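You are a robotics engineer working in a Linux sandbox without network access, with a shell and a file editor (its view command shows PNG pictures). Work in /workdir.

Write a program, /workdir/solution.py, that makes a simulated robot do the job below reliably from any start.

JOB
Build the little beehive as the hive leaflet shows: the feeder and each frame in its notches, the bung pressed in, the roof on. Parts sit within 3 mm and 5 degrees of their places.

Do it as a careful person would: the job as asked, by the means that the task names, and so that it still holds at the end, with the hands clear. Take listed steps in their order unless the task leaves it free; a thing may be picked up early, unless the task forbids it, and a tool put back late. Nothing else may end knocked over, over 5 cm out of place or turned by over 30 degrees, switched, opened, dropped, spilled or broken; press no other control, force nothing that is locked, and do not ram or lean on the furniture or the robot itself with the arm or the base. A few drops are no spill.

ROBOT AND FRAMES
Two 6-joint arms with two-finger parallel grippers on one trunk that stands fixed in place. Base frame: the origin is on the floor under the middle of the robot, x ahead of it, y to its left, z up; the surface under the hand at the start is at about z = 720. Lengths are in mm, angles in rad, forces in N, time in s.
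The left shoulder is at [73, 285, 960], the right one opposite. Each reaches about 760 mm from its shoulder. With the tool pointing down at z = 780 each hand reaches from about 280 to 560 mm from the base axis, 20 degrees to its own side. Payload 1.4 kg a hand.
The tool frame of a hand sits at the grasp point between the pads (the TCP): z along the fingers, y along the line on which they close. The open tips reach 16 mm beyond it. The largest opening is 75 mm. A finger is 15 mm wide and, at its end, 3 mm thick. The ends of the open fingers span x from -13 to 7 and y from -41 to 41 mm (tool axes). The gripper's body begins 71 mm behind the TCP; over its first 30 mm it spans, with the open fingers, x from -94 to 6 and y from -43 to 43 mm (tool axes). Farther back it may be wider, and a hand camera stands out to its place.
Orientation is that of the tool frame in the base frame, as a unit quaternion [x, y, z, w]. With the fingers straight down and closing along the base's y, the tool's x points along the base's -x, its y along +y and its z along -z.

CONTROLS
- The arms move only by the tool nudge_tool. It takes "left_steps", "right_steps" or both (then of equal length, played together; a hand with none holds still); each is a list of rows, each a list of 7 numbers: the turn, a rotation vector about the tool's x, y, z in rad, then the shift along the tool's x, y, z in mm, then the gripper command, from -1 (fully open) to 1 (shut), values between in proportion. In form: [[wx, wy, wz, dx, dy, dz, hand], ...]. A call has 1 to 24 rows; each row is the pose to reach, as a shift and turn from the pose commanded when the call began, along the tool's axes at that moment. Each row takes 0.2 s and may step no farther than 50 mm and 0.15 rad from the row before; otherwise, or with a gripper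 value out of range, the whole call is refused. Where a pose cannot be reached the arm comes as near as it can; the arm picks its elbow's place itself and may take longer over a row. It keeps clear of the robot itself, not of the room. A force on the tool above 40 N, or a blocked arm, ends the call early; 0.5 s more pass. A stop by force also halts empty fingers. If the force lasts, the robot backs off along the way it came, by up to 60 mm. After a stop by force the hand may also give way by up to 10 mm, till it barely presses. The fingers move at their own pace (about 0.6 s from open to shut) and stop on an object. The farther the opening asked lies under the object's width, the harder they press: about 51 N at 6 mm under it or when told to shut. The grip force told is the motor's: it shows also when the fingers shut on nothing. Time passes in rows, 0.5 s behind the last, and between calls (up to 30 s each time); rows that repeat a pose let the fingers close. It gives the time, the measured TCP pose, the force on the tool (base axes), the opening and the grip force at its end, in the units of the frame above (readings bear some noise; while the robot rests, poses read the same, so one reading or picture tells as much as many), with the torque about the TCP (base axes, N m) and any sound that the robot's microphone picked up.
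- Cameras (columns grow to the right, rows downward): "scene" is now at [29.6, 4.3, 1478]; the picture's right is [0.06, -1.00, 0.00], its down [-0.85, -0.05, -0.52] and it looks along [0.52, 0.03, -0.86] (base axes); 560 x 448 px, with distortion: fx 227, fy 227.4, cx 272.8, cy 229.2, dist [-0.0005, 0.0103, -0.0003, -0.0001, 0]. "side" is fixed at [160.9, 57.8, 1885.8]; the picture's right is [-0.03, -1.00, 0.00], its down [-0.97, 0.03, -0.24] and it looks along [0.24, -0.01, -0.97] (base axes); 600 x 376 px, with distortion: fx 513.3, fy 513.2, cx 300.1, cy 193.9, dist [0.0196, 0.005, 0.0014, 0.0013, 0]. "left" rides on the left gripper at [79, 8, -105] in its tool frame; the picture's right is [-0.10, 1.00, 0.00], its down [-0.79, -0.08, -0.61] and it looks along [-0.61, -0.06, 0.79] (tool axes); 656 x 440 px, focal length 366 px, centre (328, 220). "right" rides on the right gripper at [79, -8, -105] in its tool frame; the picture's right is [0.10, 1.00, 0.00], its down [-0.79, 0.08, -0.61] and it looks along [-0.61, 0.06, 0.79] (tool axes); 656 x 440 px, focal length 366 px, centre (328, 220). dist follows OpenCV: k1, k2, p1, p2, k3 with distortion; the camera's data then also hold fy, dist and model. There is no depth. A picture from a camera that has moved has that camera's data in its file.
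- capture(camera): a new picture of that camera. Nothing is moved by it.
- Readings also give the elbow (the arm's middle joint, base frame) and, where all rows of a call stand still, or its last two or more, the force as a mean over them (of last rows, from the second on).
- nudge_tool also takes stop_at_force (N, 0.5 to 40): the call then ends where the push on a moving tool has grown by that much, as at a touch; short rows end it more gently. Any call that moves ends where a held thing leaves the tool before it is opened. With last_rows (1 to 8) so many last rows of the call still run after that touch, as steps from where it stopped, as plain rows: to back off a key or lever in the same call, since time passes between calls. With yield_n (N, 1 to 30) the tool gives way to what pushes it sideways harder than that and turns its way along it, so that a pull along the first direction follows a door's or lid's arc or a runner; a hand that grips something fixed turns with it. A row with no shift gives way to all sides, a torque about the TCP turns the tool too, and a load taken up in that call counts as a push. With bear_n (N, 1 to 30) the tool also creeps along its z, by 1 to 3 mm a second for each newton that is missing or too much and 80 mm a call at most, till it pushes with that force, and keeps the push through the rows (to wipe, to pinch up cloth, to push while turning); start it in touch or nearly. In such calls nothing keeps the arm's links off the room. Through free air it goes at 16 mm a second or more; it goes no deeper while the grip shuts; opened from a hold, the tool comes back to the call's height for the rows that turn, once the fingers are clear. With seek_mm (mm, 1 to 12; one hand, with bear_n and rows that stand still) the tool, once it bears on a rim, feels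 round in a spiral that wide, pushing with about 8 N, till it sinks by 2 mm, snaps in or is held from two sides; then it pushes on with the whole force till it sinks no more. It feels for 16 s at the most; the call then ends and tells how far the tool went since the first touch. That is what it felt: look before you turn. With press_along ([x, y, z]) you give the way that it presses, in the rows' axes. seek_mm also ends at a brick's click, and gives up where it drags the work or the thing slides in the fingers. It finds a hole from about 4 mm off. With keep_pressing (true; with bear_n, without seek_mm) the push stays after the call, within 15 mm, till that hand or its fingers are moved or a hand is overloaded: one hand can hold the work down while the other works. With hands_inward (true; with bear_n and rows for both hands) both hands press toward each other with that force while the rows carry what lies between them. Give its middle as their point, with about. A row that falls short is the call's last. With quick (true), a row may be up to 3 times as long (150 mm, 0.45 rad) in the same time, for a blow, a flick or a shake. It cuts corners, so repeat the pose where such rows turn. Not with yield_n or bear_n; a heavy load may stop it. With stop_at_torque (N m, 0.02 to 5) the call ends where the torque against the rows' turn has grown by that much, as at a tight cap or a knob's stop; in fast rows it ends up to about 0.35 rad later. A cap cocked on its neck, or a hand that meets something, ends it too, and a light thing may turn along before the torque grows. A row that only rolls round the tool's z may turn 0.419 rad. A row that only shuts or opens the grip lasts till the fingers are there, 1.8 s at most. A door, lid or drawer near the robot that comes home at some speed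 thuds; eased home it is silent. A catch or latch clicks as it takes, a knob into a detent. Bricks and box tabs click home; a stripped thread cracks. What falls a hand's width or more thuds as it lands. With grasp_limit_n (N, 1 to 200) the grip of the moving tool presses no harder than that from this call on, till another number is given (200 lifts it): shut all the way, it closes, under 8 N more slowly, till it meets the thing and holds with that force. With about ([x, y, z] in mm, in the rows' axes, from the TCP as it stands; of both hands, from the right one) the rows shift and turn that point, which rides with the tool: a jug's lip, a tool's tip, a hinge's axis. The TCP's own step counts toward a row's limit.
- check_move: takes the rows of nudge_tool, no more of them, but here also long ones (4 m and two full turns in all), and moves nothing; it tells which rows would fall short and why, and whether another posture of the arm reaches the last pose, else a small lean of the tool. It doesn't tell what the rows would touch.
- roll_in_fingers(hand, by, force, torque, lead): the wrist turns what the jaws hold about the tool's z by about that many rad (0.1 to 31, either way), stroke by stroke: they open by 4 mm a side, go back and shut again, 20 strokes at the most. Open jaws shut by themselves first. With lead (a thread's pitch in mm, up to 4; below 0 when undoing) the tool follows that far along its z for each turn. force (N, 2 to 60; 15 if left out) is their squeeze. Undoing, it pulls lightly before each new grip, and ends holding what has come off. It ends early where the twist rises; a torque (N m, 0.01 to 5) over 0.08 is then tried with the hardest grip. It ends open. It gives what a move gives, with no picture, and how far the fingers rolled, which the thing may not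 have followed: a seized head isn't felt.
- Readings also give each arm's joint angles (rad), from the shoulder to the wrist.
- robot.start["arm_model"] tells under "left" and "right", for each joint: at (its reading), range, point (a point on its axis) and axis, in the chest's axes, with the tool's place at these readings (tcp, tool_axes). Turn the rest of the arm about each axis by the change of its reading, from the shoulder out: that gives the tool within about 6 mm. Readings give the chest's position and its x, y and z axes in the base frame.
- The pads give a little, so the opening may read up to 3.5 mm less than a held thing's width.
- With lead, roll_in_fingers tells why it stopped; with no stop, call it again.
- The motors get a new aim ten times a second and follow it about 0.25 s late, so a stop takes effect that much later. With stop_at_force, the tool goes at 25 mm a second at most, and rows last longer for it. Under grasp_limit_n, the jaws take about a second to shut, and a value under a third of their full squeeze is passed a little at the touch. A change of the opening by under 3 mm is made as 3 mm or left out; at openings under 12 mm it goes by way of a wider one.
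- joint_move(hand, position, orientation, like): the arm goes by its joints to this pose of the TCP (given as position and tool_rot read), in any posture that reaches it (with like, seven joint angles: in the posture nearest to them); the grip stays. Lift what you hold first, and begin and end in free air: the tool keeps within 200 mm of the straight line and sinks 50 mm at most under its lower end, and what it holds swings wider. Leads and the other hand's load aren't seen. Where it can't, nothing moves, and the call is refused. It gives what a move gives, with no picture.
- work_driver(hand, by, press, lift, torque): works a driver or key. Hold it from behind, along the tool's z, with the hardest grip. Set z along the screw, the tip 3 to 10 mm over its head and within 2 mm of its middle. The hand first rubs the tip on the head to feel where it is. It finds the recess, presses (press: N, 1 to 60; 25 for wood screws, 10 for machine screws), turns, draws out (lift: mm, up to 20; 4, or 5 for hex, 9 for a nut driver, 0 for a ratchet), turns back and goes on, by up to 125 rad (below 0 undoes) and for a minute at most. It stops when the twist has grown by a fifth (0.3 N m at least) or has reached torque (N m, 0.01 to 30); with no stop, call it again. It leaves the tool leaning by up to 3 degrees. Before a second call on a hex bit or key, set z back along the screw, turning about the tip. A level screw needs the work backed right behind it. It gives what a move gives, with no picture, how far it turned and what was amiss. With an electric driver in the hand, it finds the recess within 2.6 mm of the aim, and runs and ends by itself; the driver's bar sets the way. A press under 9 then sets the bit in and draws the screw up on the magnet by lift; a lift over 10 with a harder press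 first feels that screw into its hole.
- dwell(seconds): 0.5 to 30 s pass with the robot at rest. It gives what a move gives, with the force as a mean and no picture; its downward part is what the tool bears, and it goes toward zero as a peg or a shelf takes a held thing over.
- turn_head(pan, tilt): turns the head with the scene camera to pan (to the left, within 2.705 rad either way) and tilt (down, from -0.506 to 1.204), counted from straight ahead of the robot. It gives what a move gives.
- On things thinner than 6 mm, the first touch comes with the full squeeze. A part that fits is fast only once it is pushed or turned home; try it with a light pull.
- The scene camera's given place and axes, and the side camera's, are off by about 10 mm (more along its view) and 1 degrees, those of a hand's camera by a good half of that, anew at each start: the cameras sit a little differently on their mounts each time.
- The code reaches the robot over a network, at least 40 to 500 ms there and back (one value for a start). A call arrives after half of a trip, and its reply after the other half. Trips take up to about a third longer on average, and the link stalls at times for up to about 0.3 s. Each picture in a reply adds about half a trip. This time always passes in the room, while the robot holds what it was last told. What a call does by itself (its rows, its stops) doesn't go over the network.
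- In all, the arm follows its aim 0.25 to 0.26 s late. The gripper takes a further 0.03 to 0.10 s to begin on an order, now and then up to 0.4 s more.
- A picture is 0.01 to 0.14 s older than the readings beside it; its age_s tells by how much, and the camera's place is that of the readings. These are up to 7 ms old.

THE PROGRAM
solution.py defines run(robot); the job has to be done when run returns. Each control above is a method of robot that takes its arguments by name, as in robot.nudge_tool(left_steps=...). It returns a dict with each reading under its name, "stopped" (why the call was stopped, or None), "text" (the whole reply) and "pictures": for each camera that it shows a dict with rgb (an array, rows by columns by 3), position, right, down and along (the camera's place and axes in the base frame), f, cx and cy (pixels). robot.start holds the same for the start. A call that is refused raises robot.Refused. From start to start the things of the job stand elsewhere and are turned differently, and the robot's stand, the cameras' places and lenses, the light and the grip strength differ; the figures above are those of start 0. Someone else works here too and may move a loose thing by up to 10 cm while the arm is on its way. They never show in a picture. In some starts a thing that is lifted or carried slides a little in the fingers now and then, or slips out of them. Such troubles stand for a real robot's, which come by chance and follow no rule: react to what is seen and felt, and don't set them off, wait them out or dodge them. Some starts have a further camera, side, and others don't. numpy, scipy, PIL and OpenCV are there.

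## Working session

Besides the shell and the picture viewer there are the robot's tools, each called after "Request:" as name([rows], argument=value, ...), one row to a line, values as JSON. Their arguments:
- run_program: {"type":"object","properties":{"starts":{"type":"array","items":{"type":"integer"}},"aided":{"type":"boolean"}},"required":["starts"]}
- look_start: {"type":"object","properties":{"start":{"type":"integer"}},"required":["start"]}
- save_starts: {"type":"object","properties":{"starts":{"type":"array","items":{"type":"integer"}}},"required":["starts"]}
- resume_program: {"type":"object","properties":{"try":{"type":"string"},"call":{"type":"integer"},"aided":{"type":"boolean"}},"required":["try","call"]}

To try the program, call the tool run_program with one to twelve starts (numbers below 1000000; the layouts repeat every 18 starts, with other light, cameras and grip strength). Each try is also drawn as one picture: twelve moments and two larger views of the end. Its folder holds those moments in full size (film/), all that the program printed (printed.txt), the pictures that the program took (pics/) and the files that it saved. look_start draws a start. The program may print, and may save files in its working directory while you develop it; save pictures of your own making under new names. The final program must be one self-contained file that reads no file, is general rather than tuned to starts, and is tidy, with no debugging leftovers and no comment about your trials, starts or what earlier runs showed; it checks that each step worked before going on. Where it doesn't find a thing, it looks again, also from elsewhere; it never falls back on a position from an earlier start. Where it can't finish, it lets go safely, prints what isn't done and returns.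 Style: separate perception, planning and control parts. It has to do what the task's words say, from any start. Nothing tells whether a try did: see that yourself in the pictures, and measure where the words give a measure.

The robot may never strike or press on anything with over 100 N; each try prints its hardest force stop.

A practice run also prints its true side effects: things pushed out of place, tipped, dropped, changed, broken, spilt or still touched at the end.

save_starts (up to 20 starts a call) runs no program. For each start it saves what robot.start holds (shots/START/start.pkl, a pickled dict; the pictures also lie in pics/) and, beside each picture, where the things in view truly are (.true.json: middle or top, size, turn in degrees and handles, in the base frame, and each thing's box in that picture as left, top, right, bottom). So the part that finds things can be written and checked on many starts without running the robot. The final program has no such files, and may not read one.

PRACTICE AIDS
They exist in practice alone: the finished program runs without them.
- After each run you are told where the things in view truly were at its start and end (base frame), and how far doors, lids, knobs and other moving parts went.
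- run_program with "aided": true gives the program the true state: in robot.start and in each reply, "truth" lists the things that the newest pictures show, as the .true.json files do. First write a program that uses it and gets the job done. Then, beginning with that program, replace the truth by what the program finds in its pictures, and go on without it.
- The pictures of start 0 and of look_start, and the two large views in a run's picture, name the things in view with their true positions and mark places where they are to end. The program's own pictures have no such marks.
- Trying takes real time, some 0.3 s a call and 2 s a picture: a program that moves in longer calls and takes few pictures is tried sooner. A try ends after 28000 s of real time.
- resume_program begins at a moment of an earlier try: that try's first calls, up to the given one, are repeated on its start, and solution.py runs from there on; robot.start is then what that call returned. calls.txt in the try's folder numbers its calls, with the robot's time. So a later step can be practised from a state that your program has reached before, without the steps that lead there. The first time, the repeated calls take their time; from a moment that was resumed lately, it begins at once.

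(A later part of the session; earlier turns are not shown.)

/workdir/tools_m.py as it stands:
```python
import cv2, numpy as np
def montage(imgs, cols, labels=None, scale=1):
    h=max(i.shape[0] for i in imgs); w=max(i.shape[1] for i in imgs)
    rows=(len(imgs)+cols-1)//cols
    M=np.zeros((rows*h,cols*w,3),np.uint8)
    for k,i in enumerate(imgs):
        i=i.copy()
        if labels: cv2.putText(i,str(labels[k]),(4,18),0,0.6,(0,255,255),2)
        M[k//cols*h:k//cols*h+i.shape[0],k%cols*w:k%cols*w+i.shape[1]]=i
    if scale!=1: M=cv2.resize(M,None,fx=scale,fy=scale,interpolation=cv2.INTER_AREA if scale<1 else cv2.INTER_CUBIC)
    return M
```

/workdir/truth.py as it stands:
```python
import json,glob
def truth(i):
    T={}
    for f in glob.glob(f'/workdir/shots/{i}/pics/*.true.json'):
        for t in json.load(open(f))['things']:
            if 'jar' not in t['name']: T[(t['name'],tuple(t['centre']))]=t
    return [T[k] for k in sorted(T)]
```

```bash
cd /workdir; cat src/l_scout.py src/n_job.py
```

```text
# ======================================================================================
# Control II: taking the cameras round to find the parts
# ======================================================================================

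# Corners of each hand's side of the table, from the middle of the hive's floor.
ZONES = {"left": ((-230, 190), (220, 520)), "right": ((-250, -610), (190, -70))}
HOMES = {"crown": "right", "feeder": "right", "slide": "right", "bung": "right", "box": "left", "roof": "left"}
# Heights on the parts at which another part may come to lie.
TOPS = {"floor": (DECK,), "box": (BOX_HEIGHT,), "rack": (RACK_LEDGE + 10,), "crown": (CROWN_THICKNESS, CROWN_HEIGHT), "roof": (46,)}


def middle_of(world, name):
    return apply(world.pose(name), part_of(name).body.middle)


def around(point, reach):
    return point[:2] - reach, point[:2] + reach


def grid(low, high, z, step=35.0):
    xs, ys = (np.linspace(low[k], high[k], 2 + int((high[k] - low[k]) / step)) for k in (0, 1))
    return np.array([(x, y, z) for x in xs for y in ys])


def lying_poses(world, name, fallen_at=None):
    """The ways a part may lie: on the table or a board, and after a fall also on the things round that place."""
    levels = {BOARD} if name == "stock" else {TABLE, BOARD}
    for other in world.holder if fallen_at is not None else ():
        body, T = part_of(other).body, world.pose(other)
        if other != name and body.distance(apply(inverse(T), np.array([[*fallen_at[:2], T[2, 3]]])), 99.0)[0] < 80:
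            levels |= {8 * round((T[2, 3] + z) / 8) for z in TOPS.get(other.split()[0], ())}
    return [shift(z=z) @ rest for rest in part_of(name).rests for z in sorted(levels)]


def stands_out(sightings, lead):
    """Whether the best sighting fits well, and better by so much than any other guess."""
    rivals = [s.weight for s in sightings if s.differs(sightings[0])]
    return bool(sightings) and sightings[0].rating > 0.58 and sightings[0].weight > max(rivals + [0]) + max(lead, 3)


class Scout:
    def __init__(self, world, arms, eyes):
        self.world, self.arms, self.eyes = world, arms, eyes
        self.last_seen, self.last_rest, self.fallen = {}, {}, {}

    def place_camera(self, hand, wish):
        posture = viewpoint(self.world, hand, wish)
        if posture is None:
            raise Mishap(f"the {hand} camera has no place to look from")
        self.arms.go(hand, posture, None if self.world.held(hand) else OPEN_WIDTH)

    def view_of(self, hand, wish):
        self.place_camera(hand, wish)
        picture = self.eyes.shoot(hand)
        self.eyes.see_landmark(hand, picture, wish.subjects)
        return View(self.world, hand, picture)

    def zone(self, hand):
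        return [self.world.pose("floor")[:2, 3] + corner for corner in ZONES[hand]]

    def anchor(self, hand):
        """Finds the hive's floor, and learns from it how the hand and its camera truly stand."""
        world, known = self.world, "floor" in self.world.holder
        for k, guess in enumerate(((480, 20), (590, 0), (390, 20), (480, -60), (590, 70), (500, 120), (500, -120))):
            middle = world.pose("floor")[:2, 3] - (20, 0) if known else np.array(guess)
            points = grid(middle - (130, 170), middle + (130, 170), TABLE + DECK)
            self.place_camera(hand, Wish(points, 400, (0.45 + 0.1 * k, -0.2 * SIDE[hand], -1), ["floor"]))
            picture = self.eyes.shoot(hand)
            self.eyes.see_fingers(hand, picture)
            zone = around(middle, 90) if known else ((300, -200), (720, 200))
            if self.eyes.spot(hand, picture, "floor", zone, max(0.66 - 0.03 * k - 0.1 * known, 0.5)):
                return
        raise Mishap("the hive's floor is not to be seen")

    def find_hive(self, hand):
        """Finds the hive anew, by the uppermost of its large parts."""
        world, pile = self.world, self.world.pile("floor")
        top = [name for name in ("floor", "box", "crown") if name in pile][-1]
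        middle = middle_of(world, top)
        for lean in (0.0, 0.4, -0.4):
            self.place_camera(hand, Wish(grid(*around(middle, 160), middle[2]), 420, (0.5, lean, -1), pile))
            picture = self.eyes.shoot(hand)
            self.eyes.see_landmark(hand, picture, pile)
            if self.eyes.spot(hand, picture, top, around(middle, 130), 0.58, pile):
                return
        raise Mishap("the hive is not to be seen")

    def open_table(self, zone):
        """Points just over the table, where a part could lie."""
        points = grid(*zone, BOARD + 8)
        return points[distances(points, scenery(self.world), 5.0) > 0]

    def next_view(self, hand, zone, views):
        """A view of that stretch of the zone which the views so far have shown least."""
        points = self.open_table(zone)
        shown = np.reshape([view.shows(points) & (np.linalg.norm(points - view.eye, axis=1) < 600) for view in views],
                           (len(views), len(points)))
        weights = np.exp(-((points[:, None] - points) ** 2).sum(2) / (2 * 120.0 ** 2)) * 0.15 ** shown.sum(0)
        k = weights.sum(1).argmax()
        earlier = [unit(points[k] - view.eye) for view, showed in zip(views, shown[:, k]) if showed]
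        slant = np.clip((points[k, 0] - 250) / 500, 0.1, 0.7)
        return self.view_of(hand, Wish(points, 370, (slant, 0, -1), (), earlier, np.sqrt(weights[k]) * weights[k] ** 0.3))

    def tour(self, hand, views, share):
        """Adds views of a hand's side of the table till they show so much of it."""
        zone, views = self.zone(hand), list(views)
        points = self.open_table(zone)
        while len(views) < 2 or len(views) < 5 and np.any([view.shows(points) for view in views], 0).mean() < share:
            views.append(self.next_view(hand, zone, views))
        return views

    def sight(self, name, views, zone, guesses=()):
        rests = lying_poses(self.world, name, self.fallen.get(name))
        return self.believe(name, search(views, name, rests, *zone, guesses))

    def believe(self, name, sightings):
        """Believes the best of a part's sightings, if it is any good; gives them all."""
        self.world.forget(name)
        if sightings and sightings[0].rating > 0.5:
            best = sightings[0]
            doubt = best.covariance + doubt_about(part_of(name).body.middle, 2.5, 0.8)
            self.world.put(name, inverse(self.world.pose("floor")) @ best.T, doubt, on="floor")
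        return sightings

    def settle(self, name, hand, views, zone, sightings):
        """Looks from ever new places till one sighting of a part stands out; tells if one does."""
        world, views, sights = self.world, list(views), []
        for _ in range(7):
            if stands_out(sightings, 15 - 4 * len(sights)):
                return True
            if name in world.holder and len(sights) < (4 if sightings[0].rating > 0.58 else 1):
                views.append(self.view_of(hand, Wish.of(world, name, 170 + part_of(name).body.radius, (1, 0, -1), sights)))
                sights.append(unit(middle_of(world, name) - views[-1].eye))
            else:
                zone, sights = self.zone(hand), []
                views.append(self.next_view(hand, zone, views))
            sightings = self.sight(name, views[-7:], zone, [s.T for s in sightings[:3]])
        world.forget(name)
        return False

    def lose(self, name, fallen=False):
        self.last_seen[name] = middle_of(self.world, name)
        self.fallen[name] = self.last_seen[name] if fallen else None
        self.world.forget(name)

    def find(self, name):
        """Looks for a part round where it was last seen, then all over the table."""
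        home = HOMES.get(name, "right")
        places = [(hand, self.zone(hand)) for hand in (home, OTHER[home])]
        if name in self.last_seen:
            point = self.last_seen[name]
            places.insert(0, ("left" if point[1] > 0 else "right", around(point, 140)))
        seat = SEATS[name]
        guesses = [self.last_rest[name]] if name in self.last_rest else []
        guesses += [self.world.pose(seat.base) @ seat.place] if self.fallen.get(name) is not None else []
        for hand, zone in places:
            self.arms.park(OTHER[hand])
            views = [self.next_view(hand, zone, [])]
            views.append(self.next_view(hand, zone, views))
            if self.settle(name, hand, views, zone, self.sight(name, views, zone, guesses)):
                return
        raise Mishap(f"the {name} is not to be seen")

    def find_rack(self):
        """Finds the rack with its frames; gives the views of that side of the table."""
        world, zone = self.world, self.zone("right")
        middle = world.pose("floor")[:2, 3] + (-100, -300)
        points = np.vstack([grid(middle - (100, 160), middle + (100, 160), z, 50) for z in (BOARD, BOARD + 85)])
        for lean in (0.0, 0.4, -0.4):
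            picture = self.view_of("right", Wish(points, 370, (0.6, lean, -0.8))).picture
            if self.eyes.spot("right", picture, "stock", zone, FAIR_FIT):
                break
        views = self.tour("right", [View(world, "right", picture)], 0.93)
        sightings = self.sight("stock", views, zone, [world.pose("stock")] if "stock" in world.holder else [])
        if not self.settle("stock", "right", views, zone, sightings):
            raise Mishap("the rack of frames is not to be seen")
        world.put("rack", pose(), spread(0.3, 0.05), on="stock")
        world.forget("stock")
        for name, y in zip(FRAMES, NOTCHES):
            world.put(name, shift(0, y, RACK_LEDGE), spread((1.5, 0.7, 0.3), 0.7), on="rack", holder="rack")
        return views

    def survey(self):
        """Finds the floor, the rack and as many of the parts as show."""
        world = self.world
        for hand in SIDE:
            self.arms.park(hand)
        self.anchor("left")
        self.view_of("left", Wish(apply(world.pose("floor"), PARTS["floor"].body.corners), 300, (0.7, -0.3, -0.7)))
        views = {"left": self.tour("left", [], 0.8)}
        self.arms.park("left")
        self.anchor("right")
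        views["right"] = self.find_rack()
        hung = {"feeder": [world.pose("rack") @ shift(0, NOTCHES[5], RACK_LEDGE)]}
        found = {name: self.sight(name, views[hand], self.zone(hand), hung.get(name, ())) for name, hand in HOMES.items()}
        world.surveyed = True
        for name, hand in HOMES.items():
            if not stands_out(found[name], 15):
                self.arms.park(OTHER[hand])
                self.settle(name, hand, views[hand], self.zone(hand), found[name])
        return True
# ======================================================================================
# The job
# ======================================================================================

MOST_MISHAPS, MOST_STEPS = 6, 24


class Builder:
    def __init__(self, robot):
        self.world = World()
        self.arms, self.eyes = Arms(robot, self.world), Eyes(robot, self.world)
        self.scout = Scout(self.world, self.arms, self.eyes)
        self.handler = Handler(self.world, self.arms, self.eyes, self.scout)

    def advance(self, name):
        """Does the next thing that a part needs, from where it is now; tells if it is then fitted."""
        world, seat = self.world, SEATS[name]
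        if seat.proud and self.arms.snapped:
            return True
        if name not in world.holder:
            self.scout.find(name)
        if world.holder[name] not in SIDE and is_seated(world, name, 2.0):
            world.hand_to(name, seat.base, spread(0.2, 0.1))
            if self.inspect(name) and (not seat.proud or self.handler.press_in(name)):
                return True
        legs = plan_legs(world, name, self.handler.failed_grasps[name])
        if legs:
            self.carry(name, legs)
        elif world.holder[name] in SIDE:
            raise Adrift(f"the {name} cannot be brought to its place as it is held")
        else:
            self.handler.drag(name)
        return False

    def carry(self, name, legs):
        """Does the first thing on a part's way: takes it, passes it on, sets it down or puts it in its place."""
        world, handler = self.world, self.handler
        hand, grasp, start, end = legs[0]
        tools = np.array([start.T, end.T, end.clear]) @ grasp.T
        self.arms.make_way(OTHER[hand], np.vstack([tools, tools @ shift(z=-APPROACH)]))
        if world.holder[name] != hand:
            if handler.take(hand, name, grasp):
                handler.lift(hand, start.clear[:3, 3] - start.T[:3, 3])
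        elif len(legs) == 1:
            handler.install(hand, grasp, end)
        elif end.in_air:
            handler.go_to(hand, end.T @ grasp.T)
            handler.check_load(hand)
            if handler.take(legs[1].hand, name, legs[1].grasp):
                handler.check_load(legs[1].hand)
        else:
            handler.set_down(hand, grasp, end)

    def inspect(self, name):
        """Tells if a part is seen to sit in its place; in doubt, it is looked at from further places."""
        world, middle = self.world, middle_of(self.world, name)

        def look(hand):
            picture = self.eyes.shoot(hand)
            self.eyes.see_base(hand, picture, SEATS[name].base)
            return self.eyes.see(hand, picture, name, doubts=[[(name, doubt_about(part_of(name).body.middle, 4, 4))]])

        away = {hand: np.linalg.norm(world.pose(hand)[:3, 3] - middle) for hand in SIDE}
        seen, hand = [look(hand) for hand in SIDE if away[hand] < 300], min(SIDE, key=away.get)
        for lean in (0.5, -0.5):
            if not any(seen) or not is_seated(world, name, -0.5):
                direction = (1, lean, -0.6 if name in ("box", "slide", "crown", "roof") else -2)
                self.scout.place_camera(hand, Wish.of(world, name, 170 + part_of(name).body.radius, direction))
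                seen.append(look(hand))
        if not any(seen):
            self.scout.lose(name, fallen=True)
            raise Mishap(f"the {name} is not seen in its place")
        return is_seated(world, name)

    def put_away(self, hand):
        """Lays the held part down gently."""
        leg = plan_put_away(self.world, self.world.held(hand))
        if leg is None:
            raise Mishap(f"there is no room to lay the {self.world.held(hand)} down")
        self.arms.park(OTHER[hand])
        self.handler.set_down(hand, leg.grasp, leg.end)

    def recover(self, mishap):
        """Brings the beliefs in line with what went wrong, and the arms into free air."""
        world = self.world
        for hand in SIDE:
            world.strain(hand, False)
            if world.held(hand):
                self.arms.fingers(hand, 0)
                if world.width[hand] < EMPTY:
                    self.scout.lose(world.held(hand), fallen=True)
            self.handler.get_clear(hand)
        free, busy = sorted(SIDE, key=lambda hand: bool(world.held(hand)))
        self.arms.park(free)
        if isinstance(mishap, Astray) or not world.held(busy):
            self.arms.park(busy)
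        if isinstance(mishap, Astray):
            self.scout.find_hive(free)
        elif isinstance(mishap, Adrift) and world.held(busy):
            name = world.held(busy)
            self.put_away(busy)
            self.scout.lose(name)

    def keep_at(self, step):
        """Repeats a step till it tells that it is done, and recovers from its mishaps; tells if it got done."""
        mishaps, pending = 0, None
        for _ in range(MOST_STEPS):
            try:
                if pending:
                    self.recover(pending)
                pending = None
                if step():
                    return True
            except Mishap as mishap:
                print(f"Trouble: {mishap}.")
                mishaps, pending = mishaps + 1, mishap
                if mishaps == MOST_MISHAPS:
                    break
        return False

    def fit(self, name):
        """Does one step of the leaflet; tells if it got done. A part that was pressed on may have shifted."""
        self.arms.snapped, seat = False, SEATS[name]
        return self.keep_at(lambda: self.advance(name)) and (not seat.proud or self.fit(seat.base))

    def build(self):
        """Goes through the leaflet; gives the parts that were not fitted."""
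        left = list(SEATS)
        if self.keep_at(self.scout.survey):
            while left and self.fit(left[0]):
                left.pop(0)
        return left

    def withdraw(self):
        """Lays down whatever is still held, and takes the hands clear."""
        for hand in SIDE:
            if self.world.held(hand):
                self.put_away(hand)
        for hand in SIDE:
            self.arms.park(hand)
        return True


def run(robot):
    builder = Builder(robot)
    left = builder.build()
    if not builder.keep_at(builder.withdraw):
        print("The hands could not be taken clear.")
    print("Not fitted: " + ", ".join(left) + "." if left else "The hive is built.")
```

```bash
cd /workdir; cat src/m_hands.py dev_rec.py
```

```text
# ======================================================================================
# Control III: taking, passing on and fitting parts
# ======================================================================================

FINGERTIPS = np.array([(x, y, 15.0) for x in (-10, 5) for y in (-15, 15)])
BLOCKED = 4.5  # mm that a hand stays behind its goal when something is in its way
TOUCH = 0.15  # kg with which a part is held against its seat
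PUSHES = (2.2, 2.7, 3.2, 3.7, 4.2)  # kg with which a tight part is pressed home
# Where a part is aimed, beside its place, after it has been blocked so many times.
DODGES = [shift(x, y) for x, y in ((0, 0), (0, 0), (-1.5, 0), (1.5, 0), (0, 1.5), (0, -1.5), (-2.5, 0), (2.5, 0))]


class Handler:
    def __init__(self, world, arms, eyes, scout):
        self.world, self.arms, self.eyes, self.scout = world, arms, eyes, scout
        self.failed_grasps = collections.defaultdict(list)

    def go_to(self, hand, tool, opening=None):
        posture, margin = Space.now(self.world, hand).solve(tool)
        if margin < -0.05:
            raise Mishap(f"the {hand} arm cannot reach its goal")
        self.arms.go(hand, posture, opening)

    def tool_for(self, name, T):
        """The pose of the hand that brings its part to T."""
        return T @ inverse(self.world.value[name])

    def back_off(self, hand):
        self.arms.line(hand, self.world.pose(hand) @ shift(z=-APPROACH))

    # ---- taking

    def confirm(self, hand, name):
        """Looks at a part once more before it is taken; tells if it still lies where it was believed to."""
        world, before = self.world, self.world.pose(name)
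        picture = self.eyes.shoot(hand)
        self.eyes.see_landmark(hand, picture, [name])
        if world.holder[name] in SIDE:
            if not self.eyes.see_held(hand, picture, name):
                raise Mishap(f"the {name} is not seen in the other hand")
            return True
        world.doubt(name, doubt_about(part_of(name).body.middle, 1.5, 1.0))
        if not self.eyes.see(hand, picture, name, GOOD_FIT, [[(name, lying_doubt(part_of(name), before, 6, 5))]]):
            views, zone = [View(world, hand, picture)], around(middle_of(world, name), 130)
            sightings = search(views, name, lying_poses(world, name), *zone, [before])
            if not sightings or sightings[0].rating < 0.5 or offset_of(name, sightings[0].T, before) > 6:
                self.scout.lose(name)
                self.scout.believe(name, sightings)
                self.scout.settle(name, hand, views, zone, sightings)
                return False
            self.eyes.see(hand, picture, name, 0.45)
        return offset_of(name, world.pose(name), before) < 12

    def take(self, hand, name, grasp):
        """Grips a part; tells if it did, or if the part was found elsewhere and a new plan is needed."""
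        world, arms, giver = self.world, self.arms, self.world.holder[name]
        self.go_to(hand, world.pose(name) @ grasp.coming @ shift(z=-APPROACH), grasp.opening)
        if abs(world.width[hand] - grasp.opening) > 2.5:
            arms.fingers(hand, grasp.opening)
        if not self.confirm(hand, name):
            return False
        self.failed_grasps[name].append((hand, grasp))
        tool = world.pose(name) @ grasp.coming
        back = -tool[:3, 2]
        arms.line_up(hand, tool @ shift(z=-min(grasp.depth + 4, APPROACH - 6)), back, FINGERTIPS, 2.0)
        for left in np.arange(0, grasp.depth - 5, 16)[::-1]:
            arms.line(hand, tool @ shift(z=-left), step=7.0, touching=True)
            if arms.stray(hand, tool, back, FINGERTIPS)[1] > left + BLOCKED + 1:
                self.back_off(hand)
                raise Mishap(f"the {hand} fingers met something on their way to the {name}")
        arms.line_up(hand, tool, back, FINGERTIPS, 2.0, tries=2)
        arms.fingers(hand, 0)
        if grasp.askew:
            world.put(name, world.pose(name) @ turn("z", grasp.askew), doubt_about(grasp.T, 6, 3))
        if not -4.5 < world.width[hand] - grasp.width < 3.5:
            arms.fingers(hand, grasp.opening)
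            self.back_off(hand)
            world.doubt(name, doubt_about(grasp.T, 5, 5))
            raise Mishap(f"the {hand} fingers did not close on the {name} as they should")
        self.failed_grasps[name].pop()
        if giver in SIDE:
            arms.bear(giver, 0.0)
        else:
            self.scout.last_rest[name] = world.pose(name)
        world.hand_to(name, hand, doubt_about(grasp.T, (0.7, 4, 0.7), (4, 1.5, 4)))
        world.take_fact(hand, name, inverse(grasp.T), doubt_about(grasp.T, (20, 0.7, 20), (1, 20, 1)))
        if giver in SIDE:
            arms.bear(hand, part_of(name).mass)
            arms.fingers(giver, min(world.width[giver] + 20, OPEN_WIDTH))
            self.back_off(giver)
        return True

    def check_load(self, hand, base=None):
        """Feels and looks how the held part lies in the fingers now, and where its base is; tells which was seen."""
        name = self.world.held(hand)
        if self.world.width[hand] < EMPTY:
            raise Mishap(f"the {name} has slipped out of the {hand} hand")
        picture = self.eyes.shoot(hand)
        return base and self.eyes.see_base(hand, picture, base), self.eyes.see_held(hand, picture, name)

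    def lift(self, hand, rise):
        """Takes the held part's weight and moves it by `rise`, out from among the things round it."""
        mass = part_of(self.world.held(hand)).mass
        self.arms.line(hand, pose(rise) @ self.world.pose(hand), step=14.0, weight=mass)
        self.check_load(hand)

    def get_clear(self, hand):
        """Lets a hand bear just the weight of its part, and lifts that part if it is on its way into its seat."""
        name = self.world.held(hand)
        if name:
            beside, above = misfit(self.world, name)
            rise = max(SEATS[name].hover[2, 3] - above, 0) * (beside < 25)
            self.arms.line(hand, shift(z=rise) @ self.world.pose(hand), step=14.0, weight=part_of(name).mass)
        else:
            self.world.bear(hand, 0.0)

    # ---- letting go

    def release(self, hand, opening, holder, doubt):
        world = self.world
        self.arms.bear(hand, 0.0)
        world.hand_to(world.held(hand), holder, doubt)
        self.arms.fingers(hand, opening)
        world.strain(hand, False)
        self.back_off(hand)

    def set_down(self, hand, grasp, stop):
        """Puts the held part down on the way, to be taken anew."""
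        name = self.world.held(hand)
        self.go_to(hand, self.tool_for(name, stop.clear))
        self.check_load(hand)
        self.arms.line(hand, self.tool_for(name, shift(z=8) @ stop.T))
        self.arms.line(hand, self.tool_for(name, shift(z=-2) @ stop.T), step=5.0, touching=True)
        self.arms.bear(hand, -TOUCH)
        self.release(hand, grasp.opening, None, doubt_about(part_of(name).body.middle, 2, 2))

    # ---- working with the shut fingertips

    def hover(self, hand, name, poke):
        """Brings the shut fingers over a part's top."""
        tool = pose(top_of(self.world, name)) @ poke
        self.arms.make_way(OTHER[hand], np.array([tool, shift(z=POKE_HEIGHT) @ tool]))
        self.go_to(hand, shift(z=POKE_HEIGHT) @ tool)
        self.arms.fingers(hand, 0)

    def touch(self, hand, name, poke, weight):
        """Sets the shut fingertips down on a part's top, with so much weight (kg); gives the pose aimed at."""
        tool = pose(top_of(self.world, name)) @ poke
        self.arms.line_up(hand, shift(z=9) @ tool, UP, FINGERTIP[None], 1.5)
        self.arms.line(hand, shift(z=-2) @ tool, step=6.0, touching=True)
        self.arms.bear(hand, -weight)
        return tool

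    def rise(self, hand):
        self.arms.bear(hand, 0.0)
        self.arms.line(hand, shift(z=POKE_HEIGHT) @ self.world.pose(hand))

    def drag(self, name):
        """Draws a part that no grasp reaches into the open, where it is looked for anew."""
        world, plan = self.world, plan_drag(self.world, name)
        if plan is None:
            self.scout.lose(name)
            raise Mishap(f"the {name} is out of reach")
        hand, poke, shifts = plan
        self.hover(hand, name, poke)
        if self.confirm(hand, name):
            tool = self.touch(hand, name, poke, 0.4 + 2 * part_of(name).mass)
            self.arms.glide(hand, [pose(offset) @ tool for offset in shifts])
            world.put(name, pose(shifts[-1]) @ world.pose(name), spread(10, 10))
            self.scout.last_rest[name] = world.pose(name)
            self.rise(hand)
            self.scout.lose(name)

    def press_in(self, name):
        """Presses a part that lies in its seat home, ever harder; tells if it was heard to snap in."""
        plan = plan_poke(self.world, name)
        if plan is None:
            raise Mishap(f"no hand can press on the {name}")
        hand, poke = plan
        self.hover(hand, name, poke)
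        for weight in PUSHES:
            picture = self.eyes.shoot(hand)
            self.eyes.see_base(hand, picture, SEATS[name].base)
            if self.eyes.see(hand, picture, name, 0.5) is False:
                self.scout.lose(name, fallen=True)
                raise Mishap(f"the {name} is not seen in its place")
            self.touch(hand, name, poke, 2 * TOUCH)
            self.arms.push(hand, weight)
            self.rise(hand)
            if self.arms.snapped:
                return True
        return False

    # ---- fitting

    def post_watcher(self, hand, name, tools):
        """Sets the free hand's camera where it sees the held part and its seat together; tells if it could."""
        world, seat, watcher = self.world, SEATS[name], OTHER[hand]
        body, place = part_of(name).body, world.pose(seat.base) @ seat.place
        corners = itertools.product(*np.c_[body.low, body.high][:2], (seat.watched - 25, seat.watched + 40))
        postures = Space(world, hand, ()).solve(np.array(tools))[0]
        wish = Wish(apply(place, np.array(list(corners))), 150 + body.radius, (0.7, 0.5 * SIDE[hand], -0.6),
                    world.pile("floor") + [name], avoid=[body for q in postures for body in arm_bodies(world, hand, q)])
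        try:
            self.scout.place_camera(watcher, wish)
        except Mishap:
            return False
        return True

    def look_at_seat(self, hand, watched):
        name = self.world.held(hand)
        base = SEATS[name].base
        seen = [self.check_load(hand, base)]
        if watched:
            picture = self.eyes.shoot(OTHER[hand])
            seen.append((self.eyes.see_base(OTHER[hand], picture, base), self.eyes.see_held(OTHER[hand], picture, name)))
        base_seen, part_seen = zip(*seen)
        if False in base_seen and not any(base_seen):
            raise Astray(f"the {base} is not where it was")
        if False in part_seen and not any(part_seen):
            raise Adrift(f"the {name} is not seen in the {hand} hand")

    def feel_way_in(self, hand, tools, points):
        """Moves through tool poses that may bring a touch; tells if nothing blocked the way."""
        for tool in tools:
            self.arms.line(hand, tool, step=6.0, touching=True)
            if self.arms.stray(hand, tool, UP, points)[1] > BLOCKED + 2 * (tool is tools[-1]):
                return False
        return True

    def install(self, hand, grasp, stop):
        """Brings the held part into its place and lets it go there."""
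        world, arms, name = self.world, self.arms, self.world.held(hand)
        seat, part = SEATS[name], part_of(name)
        facing = inverse(world.pose(seat.base) @ seat.place) @ stop.T

        def tool(offset):
            return self.tool_for(name, world.pose(seat.base) @ seat.place @ offset @ facing)

        def corners():
            return apply(world.value[name], part.body.corners)

        self.go_to(hand, tool(seat.hover))
        watched = self.post_watcher(hand, name, [tool(pose()), tool(pose()) @ shift(z=-APPROACH - 15), tool(seat.hover)])
        self.look_at_seat(hand, watched)
        arms.line_up(hand, tool(seat.hover), UP, corners(), 3.5)
        blocks = 0
        for attempt in range(len(DODGES)):
            entry, *steps = [DODGES[blocks] @ offset for offset in (seat.entry, *seat.steps[:-1])] + seat.steps[-1:]
            world.strain(hand, False)
            arms.line(hand, tool(entry), step=14.0, weight=part.mass)
            self.look_at_seat(hand, watched)
            arms.line_up(hand, tool(entry), UP, corners(), seat.play)
            if not self.feel_way_in(hand, [tool(step) for step in steps], corners()):
                blocks += 1
                continue
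            arms.bear(hand, -TOUCH)
            world.strain(hand, True)
            self.look_at_seat(hand, watched)
            if is_seated(world, name, (0.12 * attempt - 0.4 * seat.limits[0], part.body.radius / 50 - 0.6)):
                self.release(hand, grasp.opening, seat.base, doubt_about(part.body.middle, 1.2, 1.0))
                return
        raise Mishap(f"the {name} did not go into its place")
# ---- development only: records every picture with the belief before it, and logs the steps
import pickle, time as _time, resource, traceback
_LOG=open('log.txt','w'); _TR=open('trace.txt','w'); _N=[0]; _T0=_time.time(); _R=[None]; _CALLS=[]
np.set_printoptions(precision=1,suppress=True,linewidth=200)
DEG=np.array([1,1,1,57.3,57.3,57.3])
_print=print
def log(*a): _print(*a,file=_LOG,flush=True)
def print(*a): log('PRINT',*a); _print(*a)
class _Rec:
    def __init__(s,r): s.r=r; s.start=r.start; s.calls=0; s.t=0; s.Refused=r.Refused; _R[0]=s; s.cmd={h:pose(r.start[h+'_position'],Rotation.from_quat(r.start[h+'_tool_rot']).as_matrix()) for h in SIDE}
    def capture(s,**k):
        s.calls+=1; s.last=s.r.capture(**k); return s.last
    def __getattr__(s,n):
        def f(**k):
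            s.calls+=1; r=getattr(s.r,n)(**k); s.t=r.get('t',s.t)
            extra=[l for l in r['text'].split('\n') if not l.startswith(('t:','left','right','chest','head')) and l.strip()]
            extra=[l[:130] for l in extra if not l.startswith('stopped')]
            if r.get('stopped') or extra: log('  NOTE',s.calls,(r['stopped'] or '')[:130],extra,r['left_force'],r['right_force'])
            for h in SIDE:
                if h+'_steps' in k:
                    M=pose(r[h+'_position'],Rotation.from_quat(r[h+'_tool_rot']).as_matrix()); v=k[h+'_steps'][-1]
                    s.cmd[h]=s.cmd[h]@from_twist(np.r_[v[3:6],v[:3]]) if not r.get('stopped') else M
                    C=s.cmd[h]; w=s.world; _CALLS.append((s.calls,h,C,M,w.held(h),w.load[h],np.array(r[h+'_force']),np.array(r[h+'_wrist_torque'])))
                    _print(s.calls,h[0],len(k[h+'_steps']),'t%.1f'%s.t,M[:3,3],'lead',C[:3,3]-M[:3,3],np.degrees(Rotation.from_matrix(C[:3,:3]@M[:3,:3].T).as_rotvec()),'F',np.array(r[h+'_force']),'w',r[h+'_width'],r[h+'_grasp_force'],'STOP'*bool(r.get('stopped')),file=_TR,flush=True)
            return r
        return f
def _wrap(c,n,post):
    f=getattr(c,n)
    def g(self,*a,**k):
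        r=f(self,*a,**k); post(self,r,*a,**k); return r
    setattr(c,n,g)
def _shot(self,p,hand):
    _N[0]+=1; r=self.robot.last; d=dict(r['pictures'][hand]); d['rgb']=cv2.imencode('.png',d['rgb'])[1]
    pickle.dump(dict(hand=hand,world=self.world.__dict__,data=d,truth=r.get('truth')),open('s%03d.pkl'%_N[0],'wb'))
    log('shot',_N[0],hand,'call',self.robot.calls,'t %.0f real %.0f cpu %.0f mem %d'%(self.robot.t,_time.time()-_T0,_time.process_time(),resource.getrusage(0).ru_maxrss/1000))
_wrap(Eyes,'shoot',_shot)
_wrap(Builder,'__init__',lambda s,r,robot: setattr(robot,'world',s.world))
_fit=fit_body; _M=[]
def fit_body(p,b,T,*a,**k): m=_fit(p,b,T,*a,**k); _M.append((m,T)); del _M[:-4]; return m
_see=Eyes.see
def _see2(s,h,p,n,*a,**k):
    _M.clear(); r=_see(s,h,p,n,*a,**k); m,T=max(_M,key=lambda x:x[0].score-.04*(x is not _M[0]))
    log('   see',n,r,'/'.join('%.2f'%x[0].score for x in _M),'n%d'%m.count,to_twist(inverse(T)@m.T)*DEG); return r
Eyes.see=_see2
_wrap(Eyes,'spot',lambda s,r,h,p,n,*a: log('   spot',n,r))
_search=search
def search(views,n,*a,**k):
    R=_search(views,n,*a,**k); log('  search',n,*['%.2f:%.0f(%d,%d,%d|%d/%d)'%(x.rating,x.weight,*apply(x.T,part_of(n).body.middle),yaw_of(x.T),tilt_of(x.T)) for x in R[:1]+[x for x in R if x.differs(R[0])][:2]]); return R
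_pl=plan_legs
def plan_legs(w,n,*a,**k):
    L=_pl(w,n,*a,**k); log('PLAN',n,L and ['%s%s w%d t%d a%d @%s'%(l.hand[0],'~'*l.end.in_air,l.grasp.width,tilt_of(l.end.T@l.grasp.T@DOWN),l.grasp.askew,(l.grasp.T@shift(z=8))[:3,3].round()) for l in L]); return L
_wrap(Arms,'fingers',lambda s,r,h,w,**k: log('  fingers',h,'%.0f'%w,s.world.width[h],s.reply[h+'_grasp_force'],s.reply[h+'_force']))
_wrap(Arms,'line_up',lambda s,r,h,T,b,P,*a,**k: log('  line_up',np.array(s.stray(h,T,b,P)),'call',s.robot.calls))
_wrap(Arms,'go',lambda s,r,h,q,*a: log('  go',h,s.world.pose(h)[:3,3],'call',s.robot.calls))
_wrap(Arms,'bear',lambda s,r,h,kg: log('  bear',kg,s.world.pose(h)[:3,3],s.reply[h+'_force'],'call',s.robot.calls))
_wrap(Handler,'feel_way_in',lambda s,r,h,T,P: log('  feel',r,np.array(s.arms.stray(h,T[-1],UP,P)),s.arms.reply[h+'_force'],'call',s.arms.robot.calls))
_wrap(Arms,'push',lambda s,r,h,kg: log('  push',h,kg,s.snapped,s.world.pose(h)[:3,3],'call',s.robot.calls))
_wrap(Arms,'glide',lambda s,r,h,T: log('  glide',h,T[-1][:3,3]-T[0][:3,3],s.world.pose(h)[:3,3]-T[-1][:3,3],'call',s.robot.calls))
_mis=misfit
def misfit(w,n):
    r=_mis(w,n); T,C=w.relative(SEATS[n].base,n); log('  misfit',n,np.array(r),'sd',np.sqrt(np.diag(C))*DEG,T[:3,3]); return r
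_run=run
def run(robot):
    try: _run(_Rec(robot))
    except Exception: log(traceback.format_exc()); _print('CRASH')
    pickle.dump(_CALLS,open('calls.pkl','wb'))
```

```bash
cd /workdir; export OMP_NUM_THREADS=1 OPENBLAS_NUM_THREADS=1; cat mock.py; cat stats.py; cat show.py; cat lib.py | head -60
```

```text
# offline logic test: kinematic robot, perception faked from the truth.  mock.py layout[,..] [parts..]
import sys,os,pickle,time,glob,traceback
for f in sorted(glob.glob('/workdir/src/*.py')): exec(compile(open(f).read(),f,'exec'))
np.set_printoptions(precision=1,suppress=True,linewidth=200)
TRUE=pickle.load(open('/workdir/v/truth18.pkl','rb')); VERB=os.environ.get('V')
def say(*a):
    if VERB: print('   ',*a,flush=True)
class Mock:
    class Refused(Exception): pass
    def __init__(s,i):
        s.rng=r=np.random.default_rng(i); s.P={k:v.copy() for k,v in TRUE[i%18].items() if k!='stock'}; s.t=0; s.calls=0
        for n in s.P:   # rest on whatever is below
            if n in('slide','roof','crown','feeder','bung','box') and not (n=='feeder' and s.P[n][2,3]>803):
                low=apply(s.P[n],part_of(n).body.corners)[:,2].min(); s.P[n][2,3]+=max(0,720-low)
        s.off={h:r.normal(size=6)*np.radians([1,1,1.2,1.8,1.8,1.8]) for h in SIDE}; s.base={h:shoulder(h)@from_twist(r.normal(size=6)*[4,4,3,.006,.006,.006]) for h in SIDE}
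        s.mount={h:CAMERA_MOUNT[h]@from_twist(r.normal(size=6)*[3,3,3,.008,.008,.008]) for h in SIDE}
        s.told={'left':shift(274,13,984)@DOWN,'right':shift(286,-270,1022)@DOWN}; s.cmd=dict(s.told); s.w={h:75.0 for h in SIDE}; s.hold={}; s.hits={}
        s.start=s.reply(None)
    def links(s,h,told=None):
        q=joint_angles(shoulder(h),s.told[h] if told is None else told)
        return link_poses(s.base[h],q+s.off[h]+FLEX*gravity_torques(link_poses(shoulder(h),q),*(s.world.load[h] if hasattr(s,'world') else ())))
    def reply(s,stopped):
        r=dict(t=s.t,stopped=stopped,text='',pictures={})
        for h in SIDE: r.update({h+'_position':s.told[h][:3,3].copy(),h+'_tool_rot':Rotation.from_matrix(s.told[h][:3,:3]).as_quat(),h+'_width':s.w[h],h+'_force':[0,0,0],h+'_grasp_force':50.0*(h in s.hold)})
        return r
    def extent(s,h,T):
        back,front=-9,5; pts=np.array([(x,y,z) for x,z in ((0,13),(0,8),(-8,6),(3,4),(-8,0)) for y in np.arange(-s.w[h]/2-.01,s.w[h]/2+.2,.2)]); best=None
        for n,P in s.P.items():
            if n in('rack','floor'): continue
            loc=apply(inverse(P)@T,pts); ins=np.min([so.depth(loc) for so in part_of(n).body.solids],0)<0
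            if ins.any() and (best is None or ins.sum()>best[0]): best=(ins.sum(),n,pts[ins,1].min(),pts[ins,1].max())
        return best
    def nudge_tool(s,left_steps=None,right_steps=None,**o):
        s.calls+=1; h='left' if left_steps else 'right'; rows=left_steps or right_steps; C=s.cmd[h]; last=pose(); stopped=None
        assert 1<=len(rows)<=24
        for v in rows:
            D=from_twist(np.r_[v[3:6],v[:3]]); mm,deg=gap(last,D); assert mm<=50 and deg<=8.59,(mm,deg); last=D; s.t+=.2
            q=joint_angles(shoulder(h),C@D); qc=np.clip(q,JOINT_LOW,JOINT_HIGH); T=link_poses(shoulder(h),qc)[-1]; s.cmd[h]=T
            if gap(T,C@D)[0]>8: s.hits['limit '+h]=round(max(s.hits.get('limit '+h,0),gap(T,C@D)[0]))
            qe=qc; ld=s.world.load[h]
            for _ in range(4 if ld else 0): LL=link_poses(shoulder(h),qe); qe=qc+(gravity_torques(LL,*ld)-gravity_torques(LL))/STIFFNESS
            T=link_poses(shoulder(h),qe+s.rng.normal(size=6)*.0007-np.clip(qe-joint_angles(shoulder(h),s.told[h]),-FRICTION,FRICTION))[-1]
            L=s.links(h,T); held=s.hold.get(h,(None,))[0]; both=held and s.hold.get(OTHER[h],(None,))[0]==held
            if held and not both:
                P=L[-1]@s.hold[h][1]; pts=apply(P,part_of(held).skin); old=apply(s.P[held],part_of(held).skin)
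                seat=SEATS.get(held); floor=719.5
                if seat:
                    S=s.P[seat.base]@seat.place; e=apply(P,part_of(held).body.middle)-apply(S,part_of(held).body.middle)
                    if np.hypot(*e[:2])<6: floor=apply(S,part_of(held).skin)[:,2].min()-.3
                if pts[:,2].min()<floor and pts[:,2].min()<old[:,2].min():
                    k=np.clip((old[:,2].min()-floor)/(old[:,2].min()-pts[:,2].min()),0,1); T=blend(s.told[h],T,k); L=s.links(h,T); P=L[-1]@s.hold[h][1]; stopped='touch' if o else None
                s.P[held]=P
                for n,Q in s.P.items():
                    if n!=held and not(held=='roof' and n not in('floor','rack')) and not(held=='bung' and n=='crown'):
                        d=distances(pts,[(part_of(n).body,Q)],5.0).min()
                        if d<-3.1: s.hits[f'{held}>{n}']=round(min(s.hits.get(f'{held}>{n}',0),d),1)
            s.told[h]=T
            balls=arm_balls(round(s.w[h])); pts=np.einsum('nij,nj->ni',L[balls[:,0].astype(int)][:,:3,:3],balls[:,1:4])+L[balls[:,0].astype(int)][:,:3,3]
            Lo=s.links(OTHER[h])
            for n,B in [(n,[(part_of(n).body,Q)]) for n,Q in s.P.items() if n!=held]+[('table',[(TABLE_TOP,pose())]),('around',[(SURROUNDINGS,s.P['floor'])]),('arm',[(gripper_body(round(s.w[OTHER[h]])),Lo[-1])]+[(b,Lo[k]) for k,b in LINK_BODIES])]:
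                d=(distances(pts,B,balls[:,4]+5)-balls[:,4]).min()
                if d<-1 and n!='bung': s.hits[f'{h[0]}>{n}']=round(min(s.hits.get(f'{h[0]}>{n}',0),d),1); say('HIT',h,n,d,'call',s.calls,[f.name for f in traceback.extract_stack()[2:-3]])
            want=(1-v[6])*37.5
            if want>s.w[h]+1:
                s.hold.pop(h,None); s.w[h]=want
            elif h not in s.hold and want<s.w[h]-1:
                e=s.extent(h,L[-1])
                if e and want<e[3]-e[2]:
                    G=inverse(L[-1])@s.P[e[1]]; k=np.argmax(np.abs(G[1,:3])); ax=G[:3,k]*np.sign(G[1,k])
                    if e[1]!='bung': G=from_twist(np.r_[0,0,0,np.cross(ax,Y)])@G
                    G=shift(y=-(e[2]+e[3])/2)@G; s.hold[h]=(e[1],G); s.P[e[1]]=L[-1]@G; s.w[h]=75.; e2=s.extent(h,L[-1]); s.w[h]=e2[3]-e2[2] if e2 and e2[1]==e[1] else e[3]-e[2]
                else: s.w[h]=want
            if stopped: break
        s.t+=.7
        return s.reply(stopped)
    def capture(s,camera):
        s.calls+=1; C=s.told[camera]@CAMERA_MOUNT[camera]
        return dict(pictures={camera:dict(rgb=np.zeros((440,656,3),np.uint8),f=366,cx=328,cy=220,position=C[:3,3],right=C[:3,0],down=C[:3,1],along=C[:3,2],
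            true=(inverse(s.links(camera)[-1]@s.mount[camera]),{k:v.copy() for k,v in s.P.items()},inverse(s.mount[camera])))})
_init=Picture.__init__
def init(s,d): _init(s,d); s.true=d['true']
Picture.__init__=init
def candidates(p,body):
    back,P,tool=p.true
    return [back@T@A for n,T in {**P,'stock':P['rack']}.items() if part_of(n).body is body for A in part_of(n).alike] or [tool]
def fit_body(p,body,T,cov,screens=()):
    G=min(candidates(p,body),key=lambda G:gap(G,T)[0]+2*gap(G,T)[1]); o=Outline(p,body,T,screens); v=to_twist(inverse(T)@G)
    if len(o)<8: return Match(T)
    if v@np.linalg.solve(cov+spread(.7,.3),v)>40: return Match(T,np.zeros((10,10)),np.zeros(10),.3,len(o),0)
    o=Outline(p,body,G,screens); J=o.jacobian(G)[1]; hits=np.bincount(body.edge[o.index])[body.edge[o.index]]; w=.6/(.5+.08*hits); e=np.random.normal(size=len(o))*.4
    return Match(G,J.T@(J*w[:,None]),J.T@(w*e),.85,len(o),1)
def search(views,name,rests,low,high,guesses=(),fits=6):
    out=[]; part=part_of(name)
    for n in views[-1].picture.true[1]:
        if part_of(n) is not part_of('rack' if name=='stock' else name): continue
        best=max(views,key=lambda v:len(Outline(v.picture,part.body,v.picture.true[0]@v.picture.true[1][n],v.arms))); G=best.picture.true[0]@views[-1].picture.true[1][n]
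        m=fit_body(best.picture,part.body,G,spread(1,1),best.arms); T=best.camera@G
        if m.count>25 and (np.array(low)-90<T[:2,3]).all() and (T[:2,3]<np.array(high)+90).all() and not is_taken(views[0].world,name,T):
            x=Sighting(name,T,doubt_about(part.body.middle,1.5,1)); x.hits,x.count,x.match=.85*m.count,m.count,m; out.append(x)
    return out
_plan=plan_legs
def plan_legs(w,n,*a,**k):
    t=time.time(); L=_plan(w,n,*a,**k); txt=L and ' '.join('%s%s(w%d t%d%s)'%(l.hand[0],'~'*l.end.in_air,l.grasp.width,tilt_of(l.end.T@l.grasp.T@DOWN),' a%d'%l.grasp.askew if l.grasp.askew else '') for l in L)
    say('PLAN',n,txt,'%.1fs'%(time.time()-t)); PL.setdefault(n,txt); return L
_bi=Builder.__init__
def bi(s,r): _bi(s,r); r.world=s.world
Builder.__init__=bi
_print=print; MSG=[]
def print(*a,**k):
    if VERB: _print(*a,**k)
    elif not k: MSG.append(' '.join(map(str,a)))
def _push(s,h,kg): s.snapped=kg>2.5; say('push',h,kg,'tilt %d'%tilt_of(s.world.pose(h)@DOWN),s.world.posture(h),sag(s.world.posture(h),1.0)*100)
Arms.push=_push
_glide=Arms.glide
def glide(s,h,tools):
    m=s.robot; tip=apply(m.links(h)[-1],FINGERTIP); n=min(m.P,key=lambda n:np.linalg.norm(apply(m.P[n],part_of(n).body.middle)-tip)); d=tools[-1][:3,3]-tools[0][:3,3]
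    MSG.append(f'drag {n} {d}'); _glide(s,h,tools); m.P[n]=pose(d)@m.P[n]
Arms.glide=glide
if os.environ.get('PRE'): exec(open(os.environ['PRE']).read())
if __name__=='__main__':
    if sys.argv[2:]:
        for k in list(SEATS):
            if k not in sys.argv[2:]: del SEATS[k]
    for i in map(int,sys.argv[1].split(',')):
        PL={}; MSG.clear(); np.random.seed(i); m=Mock(i); t=time.time()
        try: run(m)
        except Exception: _print(traceback.format_exc())
        bad={n:round(float(e)) for n,se in SEATS.items() if (e:=offset_of(n,m.P[n],m.P[se.base]@se.place))>3}
        _print(f'== {i} sim {m.t:.0f} cpu {time.time()-t:.0f} calls {m.calls} bad {bad} hits',{k:float(v) for k,v in m.hits.items()},'\n   ',{k:v for k,v in PL.items() if v is None or ') ' in v or ' a' in v or os.environ.get('ALL')},'\n   ',list(dict.fromkeys(MSG)),flush=True)
import sys,re,glob
for d in sorted(glob.glob('runs/%s_start*'%sys.argv[1]),key=lambda d:int(d.split('start')[1])):
    out=[];cur=None;t='?'
    for l in open(d+'/log.txt'):
        m=re.match(r'PLAN (\w+(?: \d)?) ',l)
        if m and m[1]!=cur: cur=m[1]; out.append(' '+cur.replace('frame ','f')+':')
        if l.startswith('  feel'): out.append('+' if 'True' in l else '-')
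        if l.startswith('PRINT Trouble'): out.append('!')
        if l.startswith('  fingers') and l.split()[2]=='0': out.append('g')
        if 'heard: ' in l: out.append('<'+re.search(r"heard: ([a-z, ]+)",l)[1]+'>')
        m=re.match(r'shot (\d+) .* t (\d+) real (\d+)',l)
        if m: t='shots %s t %s real %s'%m.groups()
    print(d.split('/')[1],t,'\n  ',''.join(out))
    if len(sys.argv)>2:
        for l in open(d+'/log.txt'):
            if l.startswith('PRINT'): print('      ',l[6:130].rstrip())
# show.py out cols scale run n...   : pictures with the belief after them (next shot's world is not used) drawn in
from lib import *
out,cols,scale,run=sys.argv[1],int(sys.argv[2]),float(sys.argv[3]),sys.argv[4]; I=[];L=[]
for n in map(int,sys.argv[5:]):
    w,h,p=load(run,n); v=View(w,h,p)
    I.append(overlay(v,[] if os.environ.get('RAW') else [(k,v.back@w.pose(k)) for k in w.holder],scale)); L.append('%d %s'%(n,h))
cv2.imwrite('v/'+out+'.png',montage(I,cols,L,1.0))
import sys,pickle,glob,os,time,json
for f in sorted(glob.glob('/workdir/src/*.py')): exec(compile(open(f).read(),f,'exec'))
from tools_m import montage
from truth import truth
np.set_printoptions(precision=2,suppress=True,linewidth=170)
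DEG=np.array([1,1,1,57.3,57.3,57.3])
NAME={'hive floor':'floor','hive box':'box','entrance slide':'slide','syrup feeder':'feeder','comb frame':'frame','crown board':'crown','cork bung':'bung','hive roof':'roof','frame board':'rack'}
def overlay(view,items,scale=1.0):
    im=cv2.resize(view.picture.rgb[...,::-1],None,fx=scale,fy=scale,interpolation=cv2.INTER_CUBIC)
    for n,T,*c in items:
        for u in (Outline(view.picture,part_of(n).body,T,view.screens(n),spacing=3).pixels+.5)*scale-.5: cv2.circle(im,tuple((u*16).astype(int)),14,c[0] if c else (255,0,255),-1,cv2.LINE_AA,4)
    return np.ascontiguousarray(im[::-1,::-1])
def load(run,n):
    d=pickle.load(open(glob.glob('/workdir/runs/%s'%run)[0]+'/s%03d.pkl'%n,'rb'))
    w=World.__new__(World); w.__dict__.update(d['world']); dd=dict(d['data']); dd['rgb']=cv2.imdecode(dd['rgb'],1)
    p=Picture(dd); p.lens=w.value[d['hand'],'lens'].copy(); return w,d['hand'],p
```

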